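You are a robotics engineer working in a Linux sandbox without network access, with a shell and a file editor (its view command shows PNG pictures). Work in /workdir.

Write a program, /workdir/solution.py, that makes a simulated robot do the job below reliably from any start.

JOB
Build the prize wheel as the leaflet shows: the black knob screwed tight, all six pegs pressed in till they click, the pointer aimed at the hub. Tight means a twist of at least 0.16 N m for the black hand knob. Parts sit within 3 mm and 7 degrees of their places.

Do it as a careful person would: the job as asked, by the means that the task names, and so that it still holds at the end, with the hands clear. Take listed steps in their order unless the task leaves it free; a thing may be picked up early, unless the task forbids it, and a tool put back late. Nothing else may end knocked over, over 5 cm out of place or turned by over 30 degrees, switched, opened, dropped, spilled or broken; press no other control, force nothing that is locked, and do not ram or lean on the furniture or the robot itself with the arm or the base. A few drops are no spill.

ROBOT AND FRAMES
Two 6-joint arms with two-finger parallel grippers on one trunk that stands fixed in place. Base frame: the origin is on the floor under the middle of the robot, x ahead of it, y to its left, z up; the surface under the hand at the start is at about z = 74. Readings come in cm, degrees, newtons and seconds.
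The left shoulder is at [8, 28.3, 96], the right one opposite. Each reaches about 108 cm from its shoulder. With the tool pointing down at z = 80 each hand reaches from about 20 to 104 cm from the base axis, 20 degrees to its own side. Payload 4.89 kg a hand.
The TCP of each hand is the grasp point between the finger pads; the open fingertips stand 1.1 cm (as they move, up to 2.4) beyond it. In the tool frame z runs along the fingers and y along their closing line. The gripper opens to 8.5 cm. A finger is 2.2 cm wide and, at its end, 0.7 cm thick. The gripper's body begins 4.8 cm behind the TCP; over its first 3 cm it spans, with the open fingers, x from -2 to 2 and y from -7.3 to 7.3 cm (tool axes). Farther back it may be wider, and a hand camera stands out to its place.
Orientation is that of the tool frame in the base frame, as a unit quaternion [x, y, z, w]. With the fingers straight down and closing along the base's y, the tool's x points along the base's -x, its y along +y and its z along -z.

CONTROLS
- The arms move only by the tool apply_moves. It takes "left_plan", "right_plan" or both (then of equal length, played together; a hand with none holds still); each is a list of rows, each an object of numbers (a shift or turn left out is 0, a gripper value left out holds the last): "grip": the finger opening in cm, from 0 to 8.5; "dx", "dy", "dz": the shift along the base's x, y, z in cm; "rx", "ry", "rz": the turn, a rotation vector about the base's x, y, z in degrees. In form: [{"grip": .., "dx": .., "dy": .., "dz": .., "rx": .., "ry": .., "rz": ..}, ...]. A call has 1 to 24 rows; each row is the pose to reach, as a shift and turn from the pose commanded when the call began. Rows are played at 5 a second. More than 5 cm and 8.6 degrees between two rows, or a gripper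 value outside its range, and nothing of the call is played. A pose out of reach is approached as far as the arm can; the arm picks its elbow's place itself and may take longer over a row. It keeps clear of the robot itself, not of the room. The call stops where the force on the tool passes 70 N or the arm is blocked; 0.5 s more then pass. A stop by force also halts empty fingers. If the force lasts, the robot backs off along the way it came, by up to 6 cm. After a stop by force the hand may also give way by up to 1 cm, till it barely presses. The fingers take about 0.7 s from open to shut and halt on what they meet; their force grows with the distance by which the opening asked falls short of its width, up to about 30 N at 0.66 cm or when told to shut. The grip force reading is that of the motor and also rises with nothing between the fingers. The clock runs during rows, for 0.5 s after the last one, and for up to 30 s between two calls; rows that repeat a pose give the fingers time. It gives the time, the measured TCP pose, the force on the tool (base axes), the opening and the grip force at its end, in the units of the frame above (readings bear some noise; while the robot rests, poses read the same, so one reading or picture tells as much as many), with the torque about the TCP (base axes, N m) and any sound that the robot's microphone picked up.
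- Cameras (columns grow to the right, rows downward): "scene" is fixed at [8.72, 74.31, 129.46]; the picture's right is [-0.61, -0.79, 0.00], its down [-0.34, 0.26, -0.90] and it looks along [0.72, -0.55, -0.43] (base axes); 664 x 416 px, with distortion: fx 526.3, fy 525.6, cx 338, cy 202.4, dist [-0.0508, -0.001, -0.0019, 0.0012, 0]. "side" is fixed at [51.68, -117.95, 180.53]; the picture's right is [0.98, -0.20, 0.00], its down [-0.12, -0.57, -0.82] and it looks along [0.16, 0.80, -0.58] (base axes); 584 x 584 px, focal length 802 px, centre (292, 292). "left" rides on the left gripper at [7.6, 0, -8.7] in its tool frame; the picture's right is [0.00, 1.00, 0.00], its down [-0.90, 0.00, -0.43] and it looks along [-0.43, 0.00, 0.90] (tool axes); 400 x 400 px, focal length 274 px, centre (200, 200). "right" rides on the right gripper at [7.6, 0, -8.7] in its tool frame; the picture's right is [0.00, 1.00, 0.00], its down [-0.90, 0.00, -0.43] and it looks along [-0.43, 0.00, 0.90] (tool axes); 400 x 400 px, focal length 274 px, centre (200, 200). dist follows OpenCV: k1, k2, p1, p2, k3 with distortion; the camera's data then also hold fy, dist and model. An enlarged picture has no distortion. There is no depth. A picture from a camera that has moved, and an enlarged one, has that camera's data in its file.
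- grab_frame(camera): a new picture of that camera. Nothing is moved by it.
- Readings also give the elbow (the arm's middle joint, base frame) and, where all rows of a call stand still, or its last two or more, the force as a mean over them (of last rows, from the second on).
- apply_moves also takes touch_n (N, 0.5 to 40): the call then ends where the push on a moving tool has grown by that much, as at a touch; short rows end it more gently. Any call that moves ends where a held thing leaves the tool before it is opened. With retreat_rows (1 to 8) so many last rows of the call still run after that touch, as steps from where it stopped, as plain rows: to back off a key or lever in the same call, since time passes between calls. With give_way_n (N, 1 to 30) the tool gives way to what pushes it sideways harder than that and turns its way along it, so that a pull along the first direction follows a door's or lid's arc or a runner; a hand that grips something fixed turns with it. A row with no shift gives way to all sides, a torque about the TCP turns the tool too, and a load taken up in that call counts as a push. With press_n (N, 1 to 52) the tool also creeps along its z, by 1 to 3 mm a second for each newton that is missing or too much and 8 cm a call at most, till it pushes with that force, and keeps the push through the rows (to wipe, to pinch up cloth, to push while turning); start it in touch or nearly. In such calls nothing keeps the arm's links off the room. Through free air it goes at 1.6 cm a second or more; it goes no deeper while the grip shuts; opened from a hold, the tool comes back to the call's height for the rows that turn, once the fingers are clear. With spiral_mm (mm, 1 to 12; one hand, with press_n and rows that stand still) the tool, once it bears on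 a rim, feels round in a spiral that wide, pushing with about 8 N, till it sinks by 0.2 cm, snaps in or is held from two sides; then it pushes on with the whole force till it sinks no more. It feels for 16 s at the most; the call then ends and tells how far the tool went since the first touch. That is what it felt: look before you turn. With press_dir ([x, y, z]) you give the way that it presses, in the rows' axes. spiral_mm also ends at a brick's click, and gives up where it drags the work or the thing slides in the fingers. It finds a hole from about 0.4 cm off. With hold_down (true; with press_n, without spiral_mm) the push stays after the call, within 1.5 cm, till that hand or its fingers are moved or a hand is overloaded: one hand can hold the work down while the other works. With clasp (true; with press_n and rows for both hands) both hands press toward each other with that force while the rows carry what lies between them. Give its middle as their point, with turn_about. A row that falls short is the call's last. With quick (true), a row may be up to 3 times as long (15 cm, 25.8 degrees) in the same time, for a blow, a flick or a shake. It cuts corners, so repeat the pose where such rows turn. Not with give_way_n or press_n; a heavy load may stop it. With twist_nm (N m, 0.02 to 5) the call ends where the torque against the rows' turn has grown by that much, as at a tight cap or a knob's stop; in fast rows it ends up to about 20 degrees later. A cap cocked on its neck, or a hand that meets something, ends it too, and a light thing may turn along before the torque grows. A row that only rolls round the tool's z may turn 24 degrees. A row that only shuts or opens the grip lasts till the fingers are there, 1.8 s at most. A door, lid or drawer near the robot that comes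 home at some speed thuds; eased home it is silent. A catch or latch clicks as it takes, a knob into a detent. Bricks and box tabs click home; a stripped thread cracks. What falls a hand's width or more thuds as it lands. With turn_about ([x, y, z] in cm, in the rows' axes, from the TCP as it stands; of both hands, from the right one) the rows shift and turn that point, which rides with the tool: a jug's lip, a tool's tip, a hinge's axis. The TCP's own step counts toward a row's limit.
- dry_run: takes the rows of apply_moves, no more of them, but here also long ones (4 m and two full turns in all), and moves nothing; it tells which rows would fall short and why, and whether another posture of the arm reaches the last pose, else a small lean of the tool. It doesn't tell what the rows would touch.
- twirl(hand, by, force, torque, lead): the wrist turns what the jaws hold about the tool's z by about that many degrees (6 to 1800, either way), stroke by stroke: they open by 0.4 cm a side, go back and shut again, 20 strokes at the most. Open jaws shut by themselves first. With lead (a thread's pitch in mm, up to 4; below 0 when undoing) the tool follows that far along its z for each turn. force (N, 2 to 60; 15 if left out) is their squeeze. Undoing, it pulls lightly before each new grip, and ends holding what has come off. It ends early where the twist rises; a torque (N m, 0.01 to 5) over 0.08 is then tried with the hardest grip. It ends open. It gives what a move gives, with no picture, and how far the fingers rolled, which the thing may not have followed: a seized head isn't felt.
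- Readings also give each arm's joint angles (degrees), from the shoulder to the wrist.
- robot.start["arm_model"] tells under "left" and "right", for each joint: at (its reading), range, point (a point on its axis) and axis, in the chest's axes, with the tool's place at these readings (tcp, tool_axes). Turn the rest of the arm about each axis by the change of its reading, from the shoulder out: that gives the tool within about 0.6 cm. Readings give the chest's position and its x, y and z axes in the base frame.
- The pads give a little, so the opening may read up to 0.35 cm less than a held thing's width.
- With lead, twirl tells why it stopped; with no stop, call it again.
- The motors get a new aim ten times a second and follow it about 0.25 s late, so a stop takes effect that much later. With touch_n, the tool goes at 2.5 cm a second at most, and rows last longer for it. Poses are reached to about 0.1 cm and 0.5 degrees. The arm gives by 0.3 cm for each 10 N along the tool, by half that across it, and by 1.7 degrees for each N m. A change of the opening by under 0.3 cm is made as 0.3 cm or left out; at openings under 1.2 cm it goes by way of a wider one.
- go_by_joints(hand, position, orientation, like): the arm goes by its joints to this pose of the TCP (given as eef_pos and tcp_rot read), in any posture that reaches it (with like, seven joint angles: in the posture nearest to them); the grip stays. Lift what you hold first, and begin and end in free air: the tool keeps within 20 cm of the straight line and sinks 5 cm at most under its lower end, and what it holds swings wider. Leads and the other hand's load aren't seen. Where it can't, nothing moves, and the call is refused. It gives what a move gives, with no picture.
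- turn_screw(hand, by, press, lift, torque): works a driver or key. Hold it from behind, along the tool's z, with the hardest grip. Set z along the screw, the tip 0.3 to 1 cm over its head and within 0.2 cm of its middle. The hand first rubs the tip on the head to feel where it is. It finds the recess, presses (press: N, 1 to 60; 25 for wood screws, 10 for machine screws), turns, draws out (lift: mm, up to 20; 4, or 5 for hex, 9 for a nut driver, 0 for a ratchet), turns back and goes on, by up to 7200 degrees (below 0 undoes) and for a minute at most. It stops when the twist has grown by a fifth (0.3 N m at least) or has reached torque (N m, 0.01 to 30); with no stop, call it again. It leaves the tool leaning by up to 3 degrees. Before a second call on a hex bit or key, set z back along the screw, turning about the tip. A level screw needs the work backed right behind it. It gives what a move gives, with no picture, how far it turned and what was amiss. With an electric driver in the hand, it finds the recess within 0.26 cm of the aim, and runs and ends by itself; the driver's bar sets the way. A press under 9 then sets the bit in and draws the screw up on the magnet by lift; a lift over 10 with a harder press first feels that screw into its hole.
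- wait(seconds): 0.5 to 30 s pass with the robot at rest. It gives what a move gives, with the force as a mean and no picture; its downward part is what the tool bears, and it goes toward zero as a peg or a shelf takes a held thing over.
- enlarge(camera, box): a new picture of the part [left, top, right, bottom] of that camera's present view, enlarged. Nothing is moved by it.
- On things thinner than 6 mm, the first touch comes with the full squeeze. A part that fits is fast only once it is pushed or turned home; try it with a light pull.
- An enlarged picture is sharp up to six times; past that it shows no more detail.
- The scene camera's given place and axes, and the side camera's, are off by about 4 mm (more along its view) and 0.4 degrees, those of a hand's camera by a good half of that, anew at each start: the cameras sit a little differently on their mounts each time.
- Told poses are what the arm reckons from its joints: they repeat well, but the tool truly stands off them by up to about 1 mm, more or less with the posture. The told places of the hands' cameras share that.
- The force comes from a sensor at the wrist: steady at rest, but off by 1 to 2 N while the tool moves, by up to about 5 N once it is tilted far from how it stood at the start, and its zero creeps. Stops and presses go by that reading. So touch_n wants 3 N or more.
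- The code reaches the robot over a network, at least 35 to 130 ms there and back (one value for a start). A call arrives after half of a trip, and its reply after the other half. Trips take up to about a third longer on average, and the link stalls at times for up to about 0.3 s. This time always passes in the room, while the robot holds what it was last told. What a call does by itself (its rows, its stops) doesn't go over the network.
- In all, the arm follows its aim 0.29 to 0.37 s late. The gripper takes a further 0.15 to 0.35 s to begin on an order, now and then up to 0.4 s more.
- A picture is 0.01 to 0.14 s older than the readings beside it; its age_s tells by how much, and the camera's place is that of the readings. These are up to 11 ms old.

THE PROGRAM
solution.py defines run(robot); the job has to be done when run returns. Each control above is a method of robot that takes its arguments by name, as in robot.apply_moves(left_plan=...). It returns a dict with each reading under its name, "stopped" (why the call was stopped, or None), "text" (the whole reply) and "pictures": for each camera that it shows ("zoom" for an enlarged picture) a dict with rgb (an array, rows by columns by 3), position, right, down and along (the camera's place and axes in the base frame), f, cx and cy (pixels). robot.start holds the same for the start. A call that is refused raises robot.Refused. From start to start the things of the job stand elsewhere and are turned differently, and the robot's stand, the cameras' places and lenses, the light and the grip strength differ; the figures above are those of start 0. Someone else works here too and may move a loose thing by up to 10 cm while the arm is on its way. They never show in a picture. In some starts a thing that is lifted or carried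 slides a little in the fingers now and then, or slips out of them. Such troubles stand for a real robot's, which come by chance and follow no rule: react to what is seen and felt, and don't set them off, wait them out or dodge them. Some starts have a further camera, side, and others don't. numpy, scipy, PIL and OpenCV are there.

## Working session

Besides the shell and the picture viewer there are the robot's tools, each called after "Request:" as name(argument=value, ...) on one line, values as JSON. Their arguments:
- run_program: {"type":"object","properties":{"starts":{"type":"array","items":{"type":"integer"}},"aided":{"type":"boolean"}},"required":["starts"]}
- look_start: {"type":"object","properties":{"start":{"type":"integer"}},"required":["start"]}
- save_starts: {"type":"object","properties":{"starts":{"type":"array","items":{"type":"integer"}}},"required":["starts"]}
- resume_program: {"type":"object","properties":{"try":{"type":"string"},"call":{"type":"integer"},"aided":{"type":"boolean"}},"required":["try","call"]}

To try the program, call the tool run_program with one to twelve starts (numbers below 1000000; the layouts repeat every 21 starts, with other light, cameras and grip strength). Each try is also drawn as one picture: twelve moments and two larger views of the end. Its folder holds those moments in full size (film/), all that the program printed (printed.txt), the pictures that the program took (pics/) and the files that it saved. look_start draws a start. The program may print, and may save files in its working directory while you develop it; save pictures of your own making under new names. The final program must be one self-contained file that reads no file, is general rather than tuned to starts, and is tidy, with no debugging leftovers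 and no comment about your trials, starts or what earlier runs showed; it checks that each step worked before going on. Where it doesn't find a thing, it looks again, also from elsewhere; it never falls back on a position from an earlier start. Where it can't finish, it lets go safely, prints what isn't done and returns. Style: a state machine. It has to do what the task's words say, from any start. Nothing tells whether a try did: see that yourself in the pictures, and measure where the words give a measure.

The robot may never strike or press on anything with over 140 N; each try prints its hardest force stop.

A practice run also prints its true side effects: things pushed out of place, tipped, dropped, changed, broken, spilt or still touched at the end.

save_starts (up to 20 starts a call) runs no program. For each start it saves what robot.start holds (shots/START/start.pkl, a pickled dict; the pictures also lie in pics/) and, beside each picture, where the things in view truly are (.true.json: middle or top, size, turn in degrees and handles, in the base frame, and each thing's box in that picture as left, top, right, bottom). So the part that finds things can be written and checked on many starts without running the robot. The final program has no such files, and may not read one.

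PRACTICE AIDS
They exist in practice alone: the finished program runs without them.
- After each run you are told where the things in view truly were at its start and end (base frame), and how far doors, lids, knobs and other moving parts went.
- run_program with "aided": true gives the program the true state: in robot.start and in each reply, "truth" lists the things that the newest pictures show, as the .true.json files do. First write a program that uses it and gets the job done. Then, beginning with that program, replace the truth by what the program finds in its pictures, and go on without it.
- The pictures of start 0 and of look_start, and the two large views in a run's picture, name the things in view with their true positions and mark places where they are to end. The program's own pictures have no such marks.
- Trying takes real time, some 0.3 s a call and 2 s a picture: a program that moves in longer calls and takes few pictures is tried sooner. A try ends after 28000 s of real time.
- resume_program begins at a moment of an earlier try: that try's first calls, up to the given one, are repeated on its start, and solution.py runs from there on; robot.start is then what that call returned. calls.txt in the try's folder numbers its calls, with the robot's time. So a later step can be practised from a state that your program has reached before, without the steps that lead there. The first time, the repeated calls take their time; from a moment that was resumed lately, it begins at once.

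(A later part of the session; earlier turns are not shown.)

```bash
cd /workdir && ls && ls runs | tail -30 && wc -l src/*.py && cat build.sh && cat dev/footer.py
```

```text
build.sh
dev
pics
runs
shots
solution.py
src
start0
002_start3
003_start0
004_start0
005_start4
006_start7
007_start7
008_start7
009_start7
010_start7
011_start7
012_start0
012_start1
013_start0
013_start1
013_start2
013_start3
013_start4
013_start5
014_start0
015_start0
016_start0
017_start1
017_start2
017_start3
017_start4
017_start5
017_start6
017_start8
017_start9
  111 src/1_geometry.py
  160 src/2_kit.py
  304 src/3_vision.py
  211 src/4_arm.py
   84 src/5_plan.py
  112 src/6_bench.py
  377 src/7_job.py
 1359 total
#!/bin/bash
# build.sh [final]
cd /workdir; cat src/[1-9]_*.py > solution.py
[ "$1" = final ] || cat dev/footer.py >> solution.py
python3 -c "import ast;ast.parse(open('/workdir/solution.py').read())" && wc -l solution.py


# ======================= development logging =======================
import time as _time, traceback as _tb, pickle as _pk, sys as _sys
np.set_printoptions(precision=2, suppress=True, linewidth=220)
_S = {'n': 0, 'truth': {}, 'pic': 0}
import builtins as _bi
_log = open('log.txt', 'w')
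def print(*a, **k):
    _bi.print(*a, file=_log, flush=True)
    if a and isinstance(a[0], str) and a[0][:1].isalpha(): _bi.print('#%d' % _S['n'], *a)
def _p(pose): return '[%.2f %.2f %.2f y%.1f t%.1f]' % (*pose[:3, 3], yaw_of(pose), tilt_of(pose))
def _t(pose): return '[%.2f %.2f %.2f y%.1f l%.1f]' % (*pose[:3, 3], yaw_of(pose), lean_of(pose))
_call = Arm.call
def call(self, control, **a):
    r = _call(self, control, **a); _S['n'] += 1; R = self.reading
    extra = [l for l in R['text'].split('\n') if l.strip() and not l.startswith(('left_', 'right_', 'chest', 'time_s', 'left joints', 'right joints', 'stopped in', 'truth'))]
    o = {k: v for k, v in a.items() if not k.endswith('_plan') and k != 'press_dir'}
    print('   #%d t%.0f %s %s %s F%s T%s o%.2f %s %s' % (_S['n'], R['time_s'], self.name[0], o or '', _t(self.pose), self.force, R[self.name + '_torque'], self.opening, ('STOP ' + r[:330].replace('the force on the tool changed by as much as was asked; the commanded pose now lies on the row\'s line, as far along as the tool got', 'touch')) if r else '', extra or ''))
    return r
Arm.call = call
_View = View.__init__
def vinit(self, picture, *a):
    _View(self, picture, *a); self.rgb = picture['rgb']; _S['n'] += 1; self.n = _S['n']
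    self.raw = ({k: picture[k] for k in ('rgb', 'f', 'cx', 'cy')}, *a)
    _S.setdefault('views', {})[self.n] = self
View.__init__ = vinit
_look = Arm.look
def look(self, *a):
    v = _look(self, *a)
    _pk.dump((v.raw, self.opening, self.load and self.load.name, self.hold), open('v%04d.pkl' % v.n, 'wb'))
    return v
Arm.look = look
_fit = fit
def fit(marks, views, place, spread, reach=12, values=None):
    v, q = _fit(marks, views, place, spread, reach, values)
    for view in views:
        im = cv2.resize(np.uint8(255 * (view.rgb / 255.) ** .75), None, fx=1.5, fy=1.5, interpolation=cv2.INTER_CUBIC)
        for pieces, colour in marks:
            t = trace(view, pieces, None, place(v, view), 3); px = view.pixels(apply(place(v, view), t.points)); g = t.gaps(place(v, view))
            for p, w, gg in zip(px, t.weights, g): cv2.circle(im, tuple(np.int32(p * 1.5)), 1, (0, 255, 0) if w > .5 and abs(gg) < 2 else (255, 0, 0), -1)
        _S['pic'] += 1; cv2.imwrite('f%04d_%03d_%s_%02d.jpg' % (view.n, _S['pic'], marks[0][1].__name__, q * 99), im[..., ::-1])
    print('      fit v%d %s q%.2f' % (views[0].n, marks[0][1].__name__, q), v)
    return v, q
_refine = refine
def refine(*a, **k):
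    p, q = _refine(*a, **k); print('        ->', _p(p)); return p, q
def _wrap(name):
    f = getattr(Job, name)
    def g(self):
        print('== %s %s  cpu %.0f' % (name, self.step.kind.name if self.step else '', _time.process_time()))
        r = f(self)
        if name == 'survey': print('   base', _p(self.bench.base)); [print('   ', s.kind.name, _p(s.pose), '%.2f' % s.score) for s in self.bench.loose]
        if name == 'calibrate': print('   tables', [a.table for a in self.arms])
        return r
    setattr(Job, name, g)
for _s in State:
    if hasattr(Job, _s.name.lower()): _wrap(_s.name.lower())
_gap = Job.gap
def gap(self):
    g = _gap(self)
    if _S.get('gap') != _S['n']: print('      gap %.2f' % g)
    _S['gap'] = _S['n']; return g
Job.gap = gap
_hold = Job.check_hold
def check_hold(self):
    arm = self.arm; kind = arm.load
    r = _hold(self)
    tr = arm.robot.last.get('truth') if hasattr(arm.robot, 'last') else None
    if tr:
        tr = tr['things'] if isinstance(tr, dict) else tr
        mid = apply(arm.pose @ arm.hold, (-.36 if kind is POINTER else 0, 0, (kind.top + kind.bottom) / 2)) + (0, 0, 74)
        t = min((t for t in tr if 'centre' in t), key=lambda t: norm(np.array(t['centre']) - mid) + 50 * (kind.name not in t['name']))
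        d = arm.pose[:3, :3].T @ (np.array(t['centre']) - mid)
        print('      HOLD v%d %s true offset' % (_S['n'], kind.name), d, 'yaw', t.get('yaw'), 'tilt', t.get('tilt'), 'SLID' if norm(d) > .2 else '')
    return r
Job.check_hold = check_hold
class _Robot:
    def __init__(self, robot): self.r, self.start, self.Refused, self.last = robot, robot.start, robot.Refused, robot.start
    def __getattr__(self, name):
        def f(**k):
            self.last = getattr(self.r, name)(**k); return self.last
        return f
def run(robot):
    robot = _Robot(robot)
    try:
        Job(robot).run()
    except Exception:
        print(' ' + _tb.format_exc()); print('CRASH', _tb.format_exc().strip().split('\n')[-1])
```

```bash
cd /workdir && cat src/7_job.py
```

```text
# ---------------------------------------------------------------------------- the job

STATIONS = ((75, 36), (76, -18), (78, 8), (88, 45), (88, 15), (88, -15), (62, -15), (62, 15), (62, 45), (75, 62), (75, -42))
CALIBRATION_VIEWS = ((0, 0, (0, 0, 16)), (65, 0, (3, 4, 9)), (30, 25, (-1, -3, 12)),
                     (-30, -15, (5, 4, 12)), (-65, 0, (3, -4, 9)), (0, 0, (0, 0, 6)))     # turn, lean, where in the tool frame
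KNOB_TIGHT, KNOB_AIM = 0.19, 0.25       # N m; both have a margin over the 0.16 asked for
MAX_ROLL, MAX_STROKES = 145, 14
MAX_SETBACKS = 8            # in one step


class State(enum.Enum):
    SURVEY = enum.auto()
    CALIBRATE = enum.auto()
    CHOOSE = enum.auto()
    FIND = enum.auto()
    PICK = enum.auto()
    SET_DOWN = enum.auto()
    AIM = enum.auto()
    INSERT = enum.auto()
    TIGHTEN = enum.auto()
    CLICK = enum.auto()
    CHECK = enum.auto()
    RECOVER = enum.auto()
    LEAVE = enum.auto()
    DONE = enum.auto()


class Job:
    """The state machine: each state is the method of its name and returns the next state."""

    def __init__(self, robot):
        self.arms = [Arm(robot, 'left'), Arm(robot, 'right')]
        self.arm = self.arms[0]         # the arm at work
        self.bench = Bench()
        self.step = None                # the step in hand
        self.part = None                # the loose part chosen for it
        self.rest = None                # where that part is set down on its way, if it takes two grasps
        self.goal = None                # where the held part is to go
        self.setbacks = 0

    def run(self):
        state = State.SURVEY
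        while state is not State.DONE:
            try:
                state = getattr(self, state.name.lower())()
            except Setback as trouble:
                print(f'{state.name.lower()}: {trouble}')
                self.setbacks += 1
                state = State.RECOVER if self.setbacks <= MAX_SETBACKS else State.LEAVE if state is not State.LEAVE else State.DONE

    # ------------------------------------------------------------------------ helpers

    def park(self, arm):
        """Takes an arm out of the way; a load stays over the table, where it came from."""
        if arm.load:
            arm.travel(arm.aloft(frame((*(self.part.pose - arm.aim @ arm.hold)[:2, 3], 0)) @ arm.aim))
            return
        spot = np.array([44.0, 46.0 * arm.side, 26.0])
        if norm(arm.pose[:3, 3] - spot) > 3:
            arm.travel(tool_at(spot, arm.outward(spot)))

    def other(self, arm):
        return self.arms[arm is self.arms[0]]

    def use(self, arm):
        """Gives the table to one arm."""
        self.park(self.other(arm))
        self.arm = arm
        return arm

    def stations(self):
        """Views of the table from one place after another."""
        for point in np.c_[STATIONS, np.zeros(len(STATIONS))]:
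            free = [arm for arm in self.arms if arm.load is None]
            arm = self.use(min(free, key=lambda arm: norm(arm.shoulder - point)))
            arm.travel(arm.vantage(point, 23))
            yield arm.look()

    def search(self, found, what):
        """Looks over the table until found() holds."""
        views = self.stations()
        while not found():
            view = next(views, None)
            if view is None:
                raise Setback(f'{what} is nowhere to be seen')
            if self.bench.base is None:
                self.bench.spot_base(view)
            self.bench.scan(view)

    def measure_base(self):
        """Measures the base from above, and seeks it if it has moved. A held wheel blocks its hand's view."""
        bench, worker = self.bench, self.arm
        try:
            for _ in range(3):
                arm = self.use(self.other(worker) if worker.load is WHEEL else worker)
                arm.travel(arm.vantage(apply(bench.base, (2.5, 0, 0)), 22))
                if bench.track([arm.look_past()], whole=True):
                    return
                if not bench.spot_base(arm.look_past()) and not any(map(bench.spot_base, self.stations())):
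                    break
            raise Setback('the base is nowhere to be seen')
        finally:
            self.arm = worker

    def inspect(self, part):
        """Looks closely at a loose part and corrects its pose; forgets it if it isn't there."""
        kind, bench = part.kind, self.bench
        view = self.arm.look(apply(part.pose, kind.waist), 2 * kind.radius + 6)
        guesses = [new.pose for new in bench.spot(kind, view) if apart(new.pose, part.pose) < 3]
        for guess in guesses:
            pose, quality = refine(kind.marks, [view], guess, 0.4, turn=30 * bool(kind.period))
            if quality > 0.5:
                part.pose, part.score = pose, 1.0
                return
        bench.loose.remove(part)
        raise Setback(f'the {kind.name} is not where it was')

    def check_hold(self):
        """Makes sure that the part is still in the fingers and finds how it sits there."""
        arm = self.arm
        kind = arm.load
        if abs(arm.opening - kind.width) > 0.4:
            arm.load = None
            raise Setback(f'the {kind.name} is not in the fingers')
        view = arm.look(apply(arm.pose @ arm.hold, kind.waist), 2 * kind.radius + 3)
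        return refine_hold(kind, view, arm.hold)

    def gap(self):
        """How far the held part is above its goal."""
        return (self.arm.pose @ self.arm.hold)[2, 3] - self.goal[2, 3]

    def release(self):
        arm = self.arm
        kind = arm.load
        arm.set_grip(kind.width + LET_GO)
        arm.load = None
        arm.go(arm.within_reach(raised(arm.aim, kind.top + 0.3)), step=1.0)

    # ------------------------------------------------------------------------ states

    def survey(self):
        bench = self.bench
        self.search(lambda: bench.base is not None and all(bench.sightings(step.kind) for step in bench.todo), 'a part')
        return State.CALIBRATE

    def calibrate(self):
        """Finds how each camera sits on its hand, and the table's height, from several views of a round part."""
        for arm in reversed(self.arms):
            if arm.calibrated:
                continue
            rounds = [part for part in self.bench.loose if not part.kind.period]
            part = min(rounds, key=lambda p: max(norm(p.pose[:2, 3] - arm.shoulder[:2]), 75) - 20 * p.score - p.kind.radius)
            self.use(arm).travel(arm.vantage(part.pose[:3, 3], 16))
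            self.inspect(part)
            middle, views = apply(part.pose, part.kind.waist), []
            for turn, lean, spot in CALIBRATION_VIEWS:
                arm.go(arm.within_reach(tool_at(middle, arm.outward(middle) + turn, lean) @ frame(-np.array(spot))))
                views.append(arm.look(middle, 2 * part.kind.radius + 3.5))
            mount, pose, quality = fit_mount(part.kind, views, part.pose)
            if quality < 0.7:
                raise Setback(f'the {arm.name} camera could not be calibrated')
            arm.mount, arm.calibrated = mount, True
            arm.table += pose[2, 3] - part.pose[2, 3]
            arm.aim = raised(arm.aim, part.pose[2, 3] - pose[2, 3])
        self.measure_base()
        return State.CHOOSE

    def choose(self):
        """Takes the next step; of the holes, the farthest comes first, so that no peg stands in the hand's way."""
        todo = self.bench.todo
        if not todo:
            return State.LEAVE
        alike = [step for step in todo if step.kind is todo[0].kind]
        self.step = max(alike, key=lambda step: norm(self.bench.seat(step)[:2, 3] - self.arms[0].shoulder[:2]))
        return State.FIND

    def find(self):
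        """Chooses the part and the hand, and looks at the part from near."""
        kind, bench = self.step.kind, self.bench
        self.search(lambda: bench.sightings(kind), f'the {kind.name}')
        seat, obstacles = bench.seat(self.step), bench.obstacles()
        plans = {part: make_plan(self.arms, kind, part.pose, seat, obstacles) for part in bench.sightings(kind)}
        self.part = min(plans, key=lambda part: min(plans[part].cost, 12) - 25 * part.score)
        plan, self.rest = plans[self.part], None
        if plan.arm is None:
            plan, self.rest = self.plan_rest(seat, obstacles)
        arm = self.use(plan.arm)
        point = self.part.pose[:3, 3]
        arm.travel(arm.vantage(point, 12 + kind.radius / 2, wrap(plan.yaw - arm.outward(point)), plan.lean / 2), grip=kind.width + JAW_GAP)
        self.inspect(self.part)
        return State.PICK

    def plan_rest(self, seat, obstacles):
        """A free place on the table from which the part can go on to its seat, and the plan that takes it there."""
        kind, pose = self.part.kind, self.part.pose
        arm = self.arm
        arm.travel(arm.vantage(self.bench.base[:3, 3] - (12, 0, 0), 24))
        best = Plan(), None
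        for spot in free_spots(arm.look(), kind.width / 2 + 2.6)[:6]:
            for yaw in range(0, kind.period or 1, 30):
                rest = frame((*spot, -kind.bottom), yaw)
                plan = make_plan(self.arms, kind, pose, rest, obstacles)
                plan.cost += make_plan(self.arms, kind, rest, seat, obstacles).cost if plan.arm else 0
                if plan.cost < best[0].cost:
                    best = plan, rest
        if best[1] is None:
            self.bench.loose.remove(self.part)
            raise Setback(f'no hand can take the {kind.name} where it is')
        return best

    def pick(self):
        arm, part, kind = self.arm, self.part, self.part.kind
        goal = self.bench.seat(self.step) if self.rest is None else self.rest
        plan = make_plan([arm], kind, part.pose, goal, self.bench.obstacles())
        if plan.arm is None:
            raise Setback(f'the {arm.name} hand cannot take the {kind.name} after all')
        above = kind.top - kind.tips + 0.5
        arm.travel(arm.within_reach(raised(grasp(kind, part.pose, plan.yaw, plan.lean), above + 1.5)))
        before = yaw_of(part.pose)
        self.inspect(part)
        tool = grasp(kind, part.pose, plan.yaw + (wrap(yaw_of(part.pose) - before, kind.period) if kind.grips else 0), plan.lean)
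        arm.go(raised(tool, above), step=1.0)
        arm.go(tool, step=0.5, touch_n=8)
        arm.set_grip(0)
        self.bench.loose.remove(part)
        arm.load, arm.hold = kind, inv(arm.pose) @ part.pose
        arm.hold[1, 3] = 0
        self.check_hold()
        arm.go(raised(arm.aim, 0.8 - kind.bottom), step=0.4)
        return State.AIM if self.rest is None else State.SET_DOWN

    def set_down(self):
        arm = self.arm
        kind = arm.load
        self.goal = self.rest @ frame(yaw=best_turn(arm, kind, arm.hold, self.rest, self.bench.obstacles())[1])
        arm.travel(arm.within_reach(raised(self.goal @ inv(arm.hold), 1.5)))
        self.check_hold()
        arm.move(raised(self.goal @ inv(arm.hold), -0.05), step=0.4, touch_n=5)
        if self.gap() > 0.3:
            raise Setback(f'the {kind.name} met something on its way down')
        self.release()
        self.bench.loose.append(Sighting(kind, self.goal, 1.0))
        return State.FIND

    def aim(self):
        """Carries the part over its seat and measures both."""
        arm, step, bench = self.arm, self.step, self.bench
        kind = step.kind
        self.use(arm)
        cost, turn = best_turn(arm, kind, arm.hold, bench.seat(step), bench.obstacles())
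        hover = raised(bench.seat(step) @ frame(yaw=turn) @ inv(arm.hold), step.hover)
        views = []
        for aside in (5, -5) if kind is WHEEL else (0,):
            (arm.go if views else arm.travel)(arm.within_reach(hover @ frame((0, aside, 0))))
            views.append(arm.look_past(bench.seat(step)[:3, 3], 5) if step.marks else arm.look_past())
        self.check_hold()
        if step.marks:
            seat, quality = refine(step.marks, views, bench.seat(step), 0.4, turn=0)
            found = quality > 0.5
        else:
            found, seat = bench.track(views, whole=False), bench.seat(step)
        if not found:
            raise Setback(f'the seat of the {kind.name} is not where it was')
        self.goal = seat @ frame(yaw=turn)
        return State.INSERT

    def insert(self):
        """Lowers the part by touch; where it bears on a rim, the hand feels for the hole."""
        arm, kind = self.arm, self.step.kind
        tool = self.goal @ inv(arm.hold)
        arm.snapped = False
        arm.go(raised(tool, kind.stroke + 0.5), step=1.0, touch_n=8)
        arm.move(raised(tool, -0.05), step=0.25, touch_n=5)
        if kind is KNOB:
            return State.TIGHTEN
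        for force in (6, 10, 10, 14, 14):
            if self.gap() < (kind.stroke - 0.3 if kind is PEG else 0.07):
                break
            if force > 6 and self.gap() > kind.stroke - 0.2:
                arm.press(force, spiral_mm=4)
            else:
                arm.press(force, rows=8)
            if self.gap() > 0.3 and kind is not PEG:
                arm.move(raised(arm.aim, -self.gap() - 0.05), step=0.25, touch_n=5)
        if self.gap() > (kind.stroke - 0.3 if kind is PEG else 0.3):
            raise Setback(f'the {kind.name} does not go home')
        if kind is PEG:
            return State.CLICK
        self.release()
        return State.CHECK

    def tighten(self):
        """Runs the knob down its thread in strokes, and ends in small steps till the wrist feels it tight."""
        arm, axis = self.arm, self.goal[:3, 3]
        zero = arm.twist
        arm.press(3)
        arm.screw(axis, arm.roll + MAX_ROLL, 8, press_n=3, press_dir=DOWN)
        level = arm.pose
        arm.go(raised(level, 0.3), step=0.1)
        if arm.pose[2, 3] - level[2, 3] > 0.2:
            raise Setback('the knob has not caught the thread')
        arm.go(level)
        for _ in range(MAX_STROKES):
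            arm.set_grip(KNOB.width + JAW_GAP)
            zero = arm.twist
            arm.screw(axis, -60 * ((MAX_ROLL + 15 - arm.roll) // 60), 8)
            arm.set_grip(0)
            if not arm.screw(axis, arm.roll + MAX_ROLL, 6, THREAD_PITCH, twist_nm=0.1):
                continue
            twist = 0.0
            for _ in range(8):
                if twist < KNOB_AIM:
                    arm.screw(axis, 3, 1)
                    twist = max(twist, arm.twist - zero)
            if twist > KNOB_TIGHT:
                self.release()
                return State.CHECK
        self.release()
        raise Setback('the knob does not get tight')

    def click(self):
        """Presses a peg till it snaps in: first in the fingers, then from above with the shut fingertips."""
        arm = self.arm
        for force in (12, 17, 22):
            if not arm.snapped and self.gap() > -0.2:
                arm.press(force, rows=8)
        self.release()
        if not arm.snapped:
            arm.set_grip(0)
            top = apply(self.goal, (0, 0, PEG.top))
            arm.move(raised(posed(top, arm.aim[:3, :3]) @ frame((0, 0, -tip_length(0))), -0.1), step=0.25, touch_n=5)
            for force in (15, 25, 35):
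                if not arm.snapped:
                    arm.press(force, rows=8)
            arm.go(arm.aloft(arm.aim), step=1.0)
        if not arm.snapped:
            raise Setback('the peg has not clicked')
        return State.CHECK

    def check(self):
        step, bench = self.step, self.bench
        if step.kind is WHEEL:
            bench.wheel = bench.seat(step)
        bench.todo.remove(step)
        bench.built.append(step)
        self.measure_base()
        self.setbacks = 0
        return State.CHOOSE

    def recover(self):
        """Backs off and looks again at what may have changed."""
        arm, bench = self.arm, self.bench
        if not all(a.calibrated for a in self.arms):
            bench.base, bench.loose = None, []
            return State.SURVEY
        if arm.move(arm.aloft(arm.aim), step=0.5, touch_n=7) and arm.load:
            self.release()
        if arm.load and abs(arm.opening - arm.load.width) > 0.4:
            arm.load = None
        if arm.load:
            self.measure_base()
            return State.AIM if self.rest is None else State.SET_DOWN
        arm.travel(arm.vantage(arm.aim[:3, 3] * (1, 1, 0), 23), grip=WIDE)
        bench.scan(arm.look())
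        self.measure_base()
        return State.CHOOSE

    def leave(self):
        for arm in self.arms:
            self.park(arm)
        if self.bench.todo:
            print('not done:', ', '.join(step.kind.name for step in self.bench.todo))
        return State.DONE


def run(robot):
    Job(robot).run()
```

```bash
cd /workdir && cat src/1_geometry.py src/2_kit.py src/3_vision.py
```

```text
"""Builds the prize wheel: disc, wheel, washer, knob, six pegs, post and pointer, in the leaflet's order.

Parts are found with the hand cameras by fitting their outlines, carried by whichever hand
reaches both ends, and set in by touch. Lengths are in cm, angles in degrees, poses are 4 x 4
matrices in the base frame, but with heights counted from the table. A part's origin is the
middle of the face that it sits on.
"""
import enum
import functools
import itertools
import math
from dataclasses import dataclass

import cv2
import numpy as np
from numpy.linalg import inv, norm
from scipy import ndimage, signal
from scipy.optimize import least_squares
from scipy.spatial.transform import Rotation


# ---------------------------------------------------------------------------- geometry

def frame(xyz=(0, 0, 0), yaw=0.0, pitch=0.0):
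    """The pose at xyz that is turned about z by yaw, then about its own y by pitch."""
    cy, sy = math.cos(math.radians(yaw)), math.sin(math.radians(yaw))
    cp, sp = math.cos(math.radians(pitch)), math.sin(math.radians(pitch))
    return np.array([[cy * cp, -sy, cy * sp, xyz[0]],
                     [sy * cp, cy, sy * sp, xyz[1]],
                     [-sp, 0.0, cp, xyz[2]],
                     [0.0, 0.0, 0.0, 1.0]])


def posed(xyz, axes):
    pose = frame(xyz)
    pose[:3, :3] = axes
    return pose


def nudge(xyz, rotvec):
    return posed(xyz, Rotation.from_rotvec(rotvec, degrees=True).as_matrix())


def raised(pose, dz):
    return frame((0, 0, dz)) @ pose


def tool_at(xyz, yaw=0.0, lean=0.0):
    """A tool pose with a level closing line; the fingers lean from straight down toward the heading yaw."""
    return frame(xyz, yaw, 180.0 - lean)


def apply(pose, points):
    return np.asarray(points, float) @ pose[:3, :3].T + pose[:3, 3]


def wrap(angle, period=360.0):
    return (angle + period / 2) % period - period / 2


def heading(vector):
    return math.degrees(math.atan2(vector[1], vector[0]))


def direction(angle):
    return np.array([math.cos(math.radians(angle)), math.sin(math.radians(angle)), 0.0])


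def yaw_of(pose):
    return wrap(heading(pose[:3, 1]) - 90)


def lean_of(tool):
    return math.degrees(math.atan2(tool[:3, 2] @ direction(yaw_of(tool)), -tool[2, 2]))


def tilt_of(pose):
    return math.degrees(math.acos(np.clip(pose[2, 2], -1, 1)))


def apart(a, b):
    """The level distance between two poses."""
    return norm(a[:2, 3] - b[:2, 3])


def ramp(value, low, high):
    return np.clip((value - low) / (high - low), 0, 1)


def lathe(*profile, at=(0, 0), sides=48):
    """The corners of a convex turned body, given as (radius, height) pairs."""
    a = np.arange(sides) * 2 * np.pi / sides
    return np.vstack([np.c_[at[0] + r * np.cos(a), at[1] + r * np.sin(a), np.full(sides, z)] for r, z in profile])


def prism(corners, *heights):
    return np.array([(x, y, z) for z in heights for x, y in corners], float)


def block(*profile, at=(0, 0)):
    """The corners of a convex square body, given as (side, height) pairs."""
    return np.array([(at[0] + i * side / 2, at[1] + j * side / 2, z)
                     for side, z in profile for i in (-1, 1) for j in (-1, 1)], float)


def star(*heights):
    """The knob's six-lobed head as convex pieces; a hollow lies toward x."""
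    rim = [direction(a)[:2] * (1.657 - 0.131 * math.cos(math.radians(6 * a))) for a in np.arange(0, 367.5, 7.5)]
    return [prism([-0.2 * rim[i + 1], *rim[i:i + 3]], *heights) for i in range(0, 48, 2)]


# ---------------------------------------------------------------------------- the kit

def tint(view, red, blue, red_spread, blue_spread):
    """How well each pixel matches a hue, from 0 to 1. Hues are log ratios against the table's green."""
    return np.exp(-0.5 * (((view.red - red) / red_spread) ** 2 + ((view.blue - blue) / blue_spread) ** 2))


def cloth(view):
    return tint(view, 0.0, 0.0, 0.10, 0.14)


def off_cloth(view):
    return 1 - cloth(view)


def white(view):
    return tint(view, 0.21, 0.12, 0.09, 0.11) * ramp(view.light, -0.9, -0.4)


def bright(view):
    return white(view) * ramp(view.light, -0.2, 0.2)


def black(view):
    return tint(view, 0.22, 0.17, 0.11, 0.11)


def dull_black(view):
    return ramp(view.red + view.blue, 0.1, 0.3) * ramp(-np.abs(view.red - view.blue), -0.3, -0.15) * ramp(-view.light, -0.1, 0.2)


def dark(view):
    return ramp(np.median(view.light) - view.light, 0.35, 1.1)


def walnut(view):
    return ramp(view.red, 0.15, 0.4) * ramp(-view.red, -0.95, -0.75) * ramp(view.blue, -0.55, -0.35) * ramp(-view.blue, -0.2, -0.05)


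def birch(view):
    return tint(view, 0.35, -0.05, 0.07, 0.09)


def beech(view):
    return tint(view, 0.62, -0.47, 0.13, 0.2)


def brass(view):
    return ramp(-view.blue, 0.25, 0.7) * ramp(view.red, 0.05, 0.25) * ramp(-view.red, -1.1, -0.85)


def scarlet(view):
    return ramp(view.red, 0.6, 1.1) * ramp(-np.abs(view.blue), -0.6, -0.35)


def painted(view):
    """The wheel's face with its white rim, against the table, the base or its own dark side."""
    return np.maximum(bright(view), ramp(np.hypot(view.red - 0.3, view.blue), 0.45, 0.7) * ramp(view.light, -0.5, -0.1))


SECTOR_HUES = ((0.64, 0.91), (-0.42, 0.70), (-0.54, -0.49), (0.35, -1.10), (0.76, -0.82), (1.37, 0.03))

PEG_TRAY, PARTS_TRAY = 1.55, 2.05
BASE_TOP, AXLE_TOP, SOCKET = 2.0, 7.2, 11.2
WHEEL_SEAT, WHEEL_FACE, HUB_TOP, KNOB_SEAT, POST_SHOULDER = 2.8, 3.8, 5.6, 6.2, 4.6
HOLE_RING = 7.4
THREAD_PITCH = 0.125


@dataclass(frozen=True, eq=False)
class Kind:
    name: str
    solid: list             # convex pieces of the whole body
    marks: list             # (pieces, colour): the outlines by which it is located
    blob: object = None     # the colour by which it is first noticed
    width: float = 0.0      # between the pads
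    waist: tuple = (0, 0, 0)    # the point that the pads close on
    tips: float = 0.0       # height of the fingertips over its origin when held
    grips: tuple = ()       # headings in its own frame at which the pads lie flat; none for a round one
    period: float = 0.0     # the least turn that brings it onto itself; 0 for a round one
    max_lean: int = 0
    tray: float = 0.0       # height of its tray
    stroke: float = 0.0     # the way from first touch to its seat

    @property
    def points(self):
        return np.vstack(self.solid)

    @property
    def radius(self):
        return norm(self.points[:, :2], axis=1).max()

    @property
    def top(self):
        return self.points[:, 2].max()

    @property
    def bottom(self):
        return self.points[:, 2].min()


def _base():
    rounds = ((9.98, 0.0), (6.33, 5.5), (2.72, 10.99))
    slab = [lathe((r, 0), (r, BASE_TOP), at=(x, 0), sides=96) for r, x in rounds]
    return Kind('base', slab + [lathe((0.6, BASE_TOP), (0.6, AXLE_TOP))], [([np.vstack(slab)], off_cloth)])


def _disc():
    body = [lathe((2.6, 0), (2.6, 0.8))]
    return Kind('disc', body, [(body, white)], white, width=5.2, waist=(0, 0, 0.5), tips=0.12, max_lean=10, stroke=AXLE_TOP - BASE_TOP)


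def _wheel():
    hub = [lathe((1.667, 1.0), (1.667, 2.7), (1.567, 2.8))]
    holes = [lathe((0.3, 1.0), at=HOLE_RING * direction(a), sides=16) for a in range(0, 360, 60)]
    marks = [([lathe((8.81, 1.0), sides=96)], painted), (holes, dark), (hub, beech)]
    return Kind('wheel', [lathe((8.8, 0), (8.8, 1.0), sides=96)] + hub, marks, width=3.31, waist=(0, 0, 2.0), tips=1.2, period=360,
                max_lean=15, stroke=AXLE_TOP - WHEEL_SEAT)


def _washer():
    body = [lathe((1.4, 0), (1.4, 0.5))]
    return Kind('washer', body, [(body, brass)], brass, width=2.8, waist=(0, 0, 0.35), tips=0.07, tray=PARTS_TRAY,
                stroke=AXLE_TOP - HUB_TOP)


def _knob():
    body = star(1.2, 2.38) + [lathe((1.0, 0), (1.0, 1.2)), lathe((1.5, 2.38), (0.8, 2.6))]
    return Kind('knob', body, [(star(2.38), black)], dull_black, width=3.42, waist=(0, 0, 1.8), tips=1.0, grips=tuple(range(0, 360, 60)),
                period=60, stroke=AXLE_TOP - KNOB_SEAT)


def _peg():
    body = [lathe((0.655, 0), (0.655, 1.81), (0.57, 2.05), (0.37, 2.2), sides=32)]
    pin = [lathe((0.3, 0), (0.3, -0.75), (0.18, -0.9), sides=16)]
    return Kind('peg', body + pin, [(body, white)], white, width=1.3, waist=(0, 0, 1.15), tips=0.4, max_lean=30, tray=PEG_TRAY, stroke=0.9)


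def _post():
    body = [block((2.0, 0), (2.0, 2.52)), block((1.1, 2.52), (1.1, 3.6), (0.72, 3.8))]
    tenon = [block((1.4, 0), (1.4, -1.22), (1.1, -1.4))]
    return Kind('post', body + tenon, [(body, beech)], beech, width=2.0, waist=(0, 0, 1.9), tips=1.2, grips=(0, 90, 180, 270), period=90,
                max_lean=30, tray=PARTS_TRAY, stroke=1.4)


def _pointer():
    """The tip lies toward -x."""
    head = [(-2.92, 0), (-1.11, 1.4), (-1.11, -1.4)]
    halves = [[(-1.4, 1.1 * s), (2.2, 1.1 * s), (1.71, 0), (-1.4, -1.1 * s)] for s in (1, -1)]
    body = [prism(corners, 0, 1.0) for corners in [head] + halves]
    return Kind('pointer', body, [(body, scarlet)], scarlet, width=2.2, waist=(0.45, 0, 0.55), tips=0.1, grips=(0, 180), period=360,
                max_lean=10, tray=PARTS_TRAY, stroke=1.2)


BASE, DISC, WHEEL, WASHER, KNOB = _base(), _disc(), _wheel(), _washer(), _knob()
PEG, POST, POINTER = _peg(), _post(), _pointer()
PEG_HOLE = [([lathe((0.307, 0), sides=24)], dark)]
POST_HOLE = [([block((1.425, 0))], dark)]


# ---------------------------------------------------------------------------- seeing

def table_colour(rgb):
    """The table's mean colour in a picture, or None if too little of it shows."""
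    soft = cv2.blur(rgb.astype(np.float32), (5, 5))
    r, g, b = soft.transpose(2, 0, 1)
    green = (g > 1.08 * r) & (g < 1.5 * r) & (g > 1.02 * b) & (g < 1.45 * b) & (g > 30)
    return np.median(soft[green], axis=0) if green.mean() > 0.08 else None


class View:
    """A hand camera's picture, split into hue and lightness, with the poses of camera and tool."""

    def __init__(self, picture, colour, tool, mount):
        self.tool, self.eye = tool, tool @ mount
        self.focal, self.centre = picture['f'], np.array([picture['cx'], picture['cy']])
        soft = (cv2.GaussianBlur(picture['rgb'].astype(np.float32), (0, 0), 1.0) + 4) / (np.float32(colour) + 4)
        self.channels = cv2.split(soft)
        self.red = np.log(soft[..., 0] / soft[..., 1])
        self.blue = np.log(soft[..., 2] / soft[..., 1])
        self.light = np.log(soft.max(axis=2))
        self.hidden = np.zeros(self.light.shape, np.uint8)
        self.maps = {}

    def map(self, colour):
        if colour not in self.maps:
            self.maps[colour] = np.float32(colour(self))
        return self.maps[colour]

    def pixels(self, in_camera):
        return in_camera[..., :2] / np.maximum(in_camera[..., 2:], 0.5) * self.focal + self.centre

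    def project(self, points):
        return self.pixels(apply(inv(self.eye), points))

    def onto(self, pixel, z):
        """The point at height z that a pixel shows."""
        ray = self.eye[:3, :3] @ np.r_[(pixel - self.centre) / self.focal, 1.0]
        return self.eye[:3, 3] + ray * (z - self.eye[2, 3]) / min(ray[2], -1e-3)

    def scale(self, point):
        """Pixels for each cm at a point."""
        return self.focal / max(apply(inv(self.eye), point)[2], 1.0)

    def cover(self, pieces, pose):
        """The pixels that a body covers."""
        mask = np.zeros_like(self.hidden)
        for piece in pieces:
            hull = cv2.convexHull(np.float32(self.project(apply(pose, piece))))
            cv2.fillConvexPoly(mask, np.int32(np.round((hull - 0.5) * 16)), 1, shift=4)
        return mask

    def hide(self, pieces, pose):
        self.hidden |= cv2.dilate(self.cover(pieces, pose), np.ones((7, 7), np.uint8))

    def shows(self, points):
        px = self.project(points)
        return ((px > 2) & (px < np.array(self.light.shape[::-1]) - 2)).all(axis=-1) & (sample(self.hidden, px) < 0.1)

    def at(self, colour, points):
        return sample(self.map(colour), self.project(points))

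    def floor_plan(self, z, cell=0.4, span=36.0):
        """A grid of points at height z round what the camera looks at; x runs down the rows."""
        middle = self.onto(np.array(self.light.shape[::-1]) / 2, z)
        steps = np.arange(-span, span, cell)
        x, y = np.meshgrid(middle[0] + steps, middle[1] + steps, indexing='ij')
        return np.stack([x, y, np.full_like(x, z)], axis=-1)


def sample(image, px):
    px = np.asarray(px, np.float32)
    if px.size == 0:
        return np.zeros(px.shape[:-1])
    grid = px.reshape(len(px) if px.ndim > 1 else 1, -1, 2) - 0.5
    values = cv2.remap(np.float32(image), grid, None, cv2.INTER_LINEAR, borderMode=cv2.BORDER_REPLICATE)
    return values.reshape(px.shape[:-1])


@dataclass
class Trace:
    """Points of a body's outline and where a picture shows the edge at each of them."""
    view: View
    points: np.ndarray
    edges: np.ndarray
    normals: np.ndarray
    weights: np.ndarray

    def gaps(self, in_camera):
        return ((self.view.pixels(apply(in_camera, self.points)) - self.edges) * self.normals).sum(axis=1)


def outline(view, pieces, in_camera, spacing=4.0):
    """Points along a body's visible silhouette, with their pixels and outward normals."""
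    points, normals = [], []
    for piece in pieces:
        px = view.pixels(apply(in_camera, piece))
        start = cv2.convexHull(np.float32(px), returnPoints=False).ravel()
        end = np.roll(start, -1)
        side = px[end] - px[start]
        length = norm(side, axis=1) + 1e-9
        way = np.r_[0, np.cumsum(length)]
        count = int(np.clip(way[-1] / spacing, 12, 300))
        along = (np.arange(count) + 0.5) * way[-1] / count
        i = np.searchsorted(way, along) - 1
        share = ((along - way[i]) / length[i])[:, None]
        points.append(piece[start[i]] * (1 - share) + piece[end[i]] * share)
        normals.append(np.c_[side[i, 1], -side[i, 0]] / length[i, None])
    points, normals = np.vstack(points), np.vstack(normals)
    px = view.pixels(apply(in_camera, points))
    pose = view.eye @ in_camera
    keep = view.shows(apply(pose, points)) & (sample(view.cover(pieces, pose), px + 2 * normals) < 0.3)
    return points[keep], px[keep], normals[keep]


def falls(image, px, normals, reach):
    """How much an image drops outward, at each whole pixel up to reach across an outline."""
    profile = sample(image, px[:, None] + np.arange(-reach - 3, reach + 4.0)[:, None] * normals[:, None])
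    return sum(k * profile[:, i:i + 2 * reach + 1] for i, k in enumerate((0.25, 0.4, 0.35, 0, -0.35, -0.4, -0.25)))


def trace(view, pieces, colour, in_camera, reach):
    """Seeks, up to reach pixels across the outline, where the colour ends; with no colour, any edge."""
    points, px, normals = outline(view, pieces, in_camera)
    if colour:
        fall = falls(view.map(colour), px, normals, reach)
    else:
        fall = 1.5 * norm([falls(c, px, normals, reach) for c in view.channels], axis=0) / np.exp(sample(view.light, px))[:, None]
    rows = np.arange(len(px))
    best = np.argmax(fall * (1 - 0.3 * np.linspace(-1, 1, 2 * reach + 1) ** 2), axis=1)
    peak = np.clip(best, 1, 2 * reach - 1)
    before, at, after = fall[rows, peak - 1], fall[rows, peak], fall[rows, peak + 1]
    offset = peak - reach + np.clip(0.5 * (before - after) / np.minimum(before - 2 * at + after, -1e-6), -1, 1)
    return Trace(view, points, px + offset[:, None] * normals, normals, ramp(fall[rows, best], 0.08, 0.35))


def solve(traces, place, values, spread, softness=1.0):
    """The values that lay the outlines on their edges; place(values, view) is the body's pose in a camera."""
    def residuals(v):
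        return np.concatenate([t.gaps(place(v, t.view)) * t.weights for t in traces] + [v / spread])
    return least_squares(residuals, values, loss='cauchy', f_scale=softness, x_scale=np.minimum(spread, 1), max_nfev=15).x


def fit(marks, views, place, spread, reach=12, values=None):
    """Fits outlines by colour from coarse to fine, then by contrast, which is sharper.

    Returns the values and the share of the outline that lies where its colour ends.
    """
    def traces(px, by_colour=True):
        return [trace(v, pieces, by_colour and colour, place(values, v), px) for v in views for pieces, colour in marks]
    spread = np.array(spread, float)
    values = np.zeros(len(spread)) if values is None else values
    for px in (reach, max(reach * 2 // 3, 5), max(reach // 3, 5)):
        values = solve(traces(px), place, values, spread, max(2.0, px / 4))
    for px in (4, 2):
        values = solve(traces(px, by_colour=False), place, values, spread)
    hits = np.concatenate([(np.abs(t.gaps(place(values, t.view))) < 3.5) * t.weights for t in traces(5)])
    return values, hits.sum() / max(len(hits), 20)


def refine(marks, views, pose, slack=0.3, rise=0.0, tilt=0.0, turn=30.0):
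    """Corrects a pose that is off by up to slack; it may also rise, tilt and turn by about as much as given."""
    def moved(v):
        return frame(pose[:3, 3]) @ nudge(v[:3], v[3:]) @ posed((0, 0, 0), pose[:3, :3])
    reach = int(np.clip(slack * max(v.scale(pose[:3, 3]) for v in views), 4, 45))
    spread = np.maximum([5, 5, rise, tilt, tilt, turn], 1e-4)
    values, quality = fit(marks, views, lambda v, view: inv(view.eye) @ moved(v), spread, reach)
    return moved(values), quality


def refine_hold(kind, view, hold):
    """Corrects a held part's pose in the tool frame: it can slide and pitch between the pads."""
    waist = apply(hold, kind.waist)

    def moved(v):
        return nudge(waist + (v[0], 0, v[1]), (0, v[2], 0)) @ frame(-waist) @ hold @ frame(yaw=v[3])
    spread = (0.5, 0.3, 3.0, 10.0 if kind is WHEEL else 1e-4)
    values, quality = fit(kind.marks, [view], lambda v, _: inv(view.eye) @ view.tool @ moved(v), spread, int(0.25 * view.scale(apply(view.tool, waist))))
    return moved(values), quality


def fit_mount(kind, views, pose):
    """The camera's pose on its hand and a resting part's pose that agree with all views, and how well they do."""
    pieces = kind.marks[0][0]
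    mount = inv(views[0].tool) @ views[0].eye
    spread = np.array([5, 5, 5, 0.5, 0.5, 1.0, 1, 1, 1])

    def place(v, view):
        return inv(view.tool @ mount @ nudge(v[3:6], v[6:])) @ frame(v[:3]) @ pose
    pairs = []
    for view in views:
        expected = centroid(view.cover(pieces, pose))
        patches = [centroid(mask) for mask in blobs(view, kind.blob) if mask.sum() > 0.3 * view.cover(pieces, pose).sum()]
        shift = min(patches, key=lambda c: norm(c - expected), default=expected) - expected
        pairs.append((view, view.project(pose[:3, 3]) + shift))
    values = least_squares(lambda v: np.concatenate([(view.pixels(place(v, view)[:3, 3]) - px) / 4 for view, px in pairs] + [v / spread]),
                           np.zeros(9), loss='soft_l1').x
    values, quality = fit(kind.marks, views, place, spread, 18, values)
    return mount @ nudge(values[3:6], values[6:]), frame(values[:3]) @ pose, quality


def blobs(view, colour):
    """The solid patches of a colour, as masks."""
    mask = (view.map(colour) > 0.45) & (view.hidden == 0)
    labels, count = ndimage.label(ndimage.binary_opening(ndimage.binary_fill_holes(mask), np.ones((3, 3))))
    sizes = np.bincount(labels.ravel())
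    return [np.uint8(labels == i) for i in range(1, count + 1) if sizes[i] >= 20]


def centroid(mask):
    m = cv2.moments(mask, binaryImage=True)
    return np.array([m['m10'], m['m01']]) / max(m['m00'], 1) + 0.5


def share_round(view, mask, colour):
    """How much of what lies round a patch has a colour."""
    gap = int(2 + 0.08 * math.sqrt(mask.sum()))
    distance = cv2.distanceTransform(1 - mask, cv2.DIST_L2, 3)
    ring = (distance > gap) & (distance < 2.5 * gap) & (view.hidden == 0)
    return (view.map(colour)[ring] > 0.3).sum() / max(ring.sum(), 1)


def overlay(view, mask, pieces, pose):
    """Slides a body at its height onto a patch. Returns its pose and how well the two cover each other."""
    z = apply(pose, np.vstack(pieces))[:, 2].mean()
    target = view.onto(centroid(mask), z)
    pose = frame((*(target - pose[:3, 3])[:2], 0)) @ pose
    pose = frame(target - view.onto(centroid(view.cover(pieces, pose)), z)) @ pose
    cover = view.cover(pieces, pose) & (1 - view.hidden)
    return pose, (cover & mask).sum() / max((cover | mask).sum(), 1)


def match_patch(kind, view, mask, level):
    """The pose in which a small part at a level best explains a patch, and how well it does."""
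    pieces = kind.marks[0][0]
    pose, score = overlay(view, mask, pieces, frame((0, 0, level)))
    if score > 0.3 and kind.period:
        turns = np.arange(0, kind.period, 10)
        pose, score = max((overlay(view, mask, pieces, pose @ frame(yaw=a)) for a in turns), key=lambda o: o[1])
    return pose, score * view.shows(apply(pose, np.vstack(pieces))).mean()


def sector_maps(view):
    return [tint(view, red, blue, 0.22, 0.28) for red, blue in SECTOR_HUES]


def spot_wheel(view, z):
    """The wheel with its underside at height z, by the order of its colours round the hub."""
    grid = view.floor_plan(z + 1.0)
    px, seen = view.project(grid), view.shows(grid)
    phases = sum(sample(hue, px) * np.exp(-1j * math.radians(30 + 60 * k)) for k, hue in enumerate(sector_maps(view)))
    steps = np.arange(-21, 22) * 0.4
    offsets = steps[:, None] + 1j * steps[None, :]
    kernel = np.exp(1j * np.angle(offsets)) * (np.abs(offsets) > 2.5) * (np.abs(offsets) < 8.3)
    match = signal.fftconvolve(phases * seen, kernel[::-1, ::-1], mode='same') / np.abs(kernel).sum()
    best = np.unravel_index(np.abs(match).argmax(), match.shape)
    if abs(match[best]) < 0.28:
        return []
    return [(frame((*grid[best][:2], z), math.degrees(np.angle(match[best]))), abs(match[best]))]


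def turn_to_sectors(view, wheel):
    """The wheel's pose turned to where its sectors have their colours; as it was if too little of it shows."""
    angles = np.arange(0, 360, 0.5)
    rings = wheel[:3, 3] + np.array([[r * direction(a) + (0, 0, 1) for r in np.arange(3.5, 8.4, 0.5)] for a in angles])
    seen = view.shows(rings)
    if seen.mean() < 0.3:
        return wheel
    shares = [(sample(hue, view.project(rings)) * seen).sum(axis=1) for hue in sector_maps(view)]
    match = sum(np.roll(share, -120 * k - i) for k, share in enumerate(shares) for i in range(120))
    return frame(wheel[:3, 3], angles[ndimage.gaussian_filter1d(match, 3, mode='wrap').argmax()] - 0.25)


def spot_axle(view):
    """The bare base's axle, as the middle of a round of walnut with the table about it."""
    grid = view.floor_plan(BASE_TOP)
    wood, green = (np.float32(view.at(colour, grid) * view.shows(grid)) for colour in (walnut, cloth))
    steps = np.arange(-30, 31) * 0.4
    radii = np.hypot(steps[:, None], steps[None, :])
    inside, border = (np.float32(mask) / mask.sum() for mask in (radii < 9.8, (radii > 10.2) & (radii < 12)))
    match = cv2.filter2D(wood - green, -1, inside) * np.sqrt(np.maximum(cv2.filter2D(green, -1, border), 0))
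    best = np.unravel_index(match.argmax(), match.shape)
    return [(frame((*grid[best][:2], 0)), match[best])] if match[best] > 0.35 else []


def turn_to_nose(view, axle):
    """The base's pose about an axle, turned to where the most walnut stands out."""
    nose = np.array([(x, y, BASE_TOP) for x in np.arange(10.3, 13.4, 0.3) for y in np.linspace(-1, 1, 9) * (14.2 - x) * 0.85])
    poses = [frame((*axle[:2, 3], 0), yaw) for yaw in range(0, 360, 4)]
    points = np.array([apply(pose, nose) for pose in poses])
    wood = view.at(walnut, points) * (1 - view.at(birch, points)) - view.at(cloth, points)
    return poses[(wood * view.shows(points)).mean(axis=1).argmax()]


def free_spots(view, radius):
    """Places with bare table that far all round, the roomiest and nearest first."""
    grid = view.floor_plan(0.0)
    free = (view.at(cloth, grid) > 0.2) & view.shows(grid)
    room = 0.4 * ndimage.distance_transform_edt(np.pad(ndimage.binary_closing(free), 1))[1:-1, 1:-1]
    points, room = grid[::5, ::5, :2].reshape(-1, 2), room[::5, ::5].ravel()
    order = np.argsort(0.2 * (points[:, 0] + np.abs(points[:, 1])) - np.minimum(room, radius + 2))
    return [points[i] for i in order if room[i] > radius]
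```

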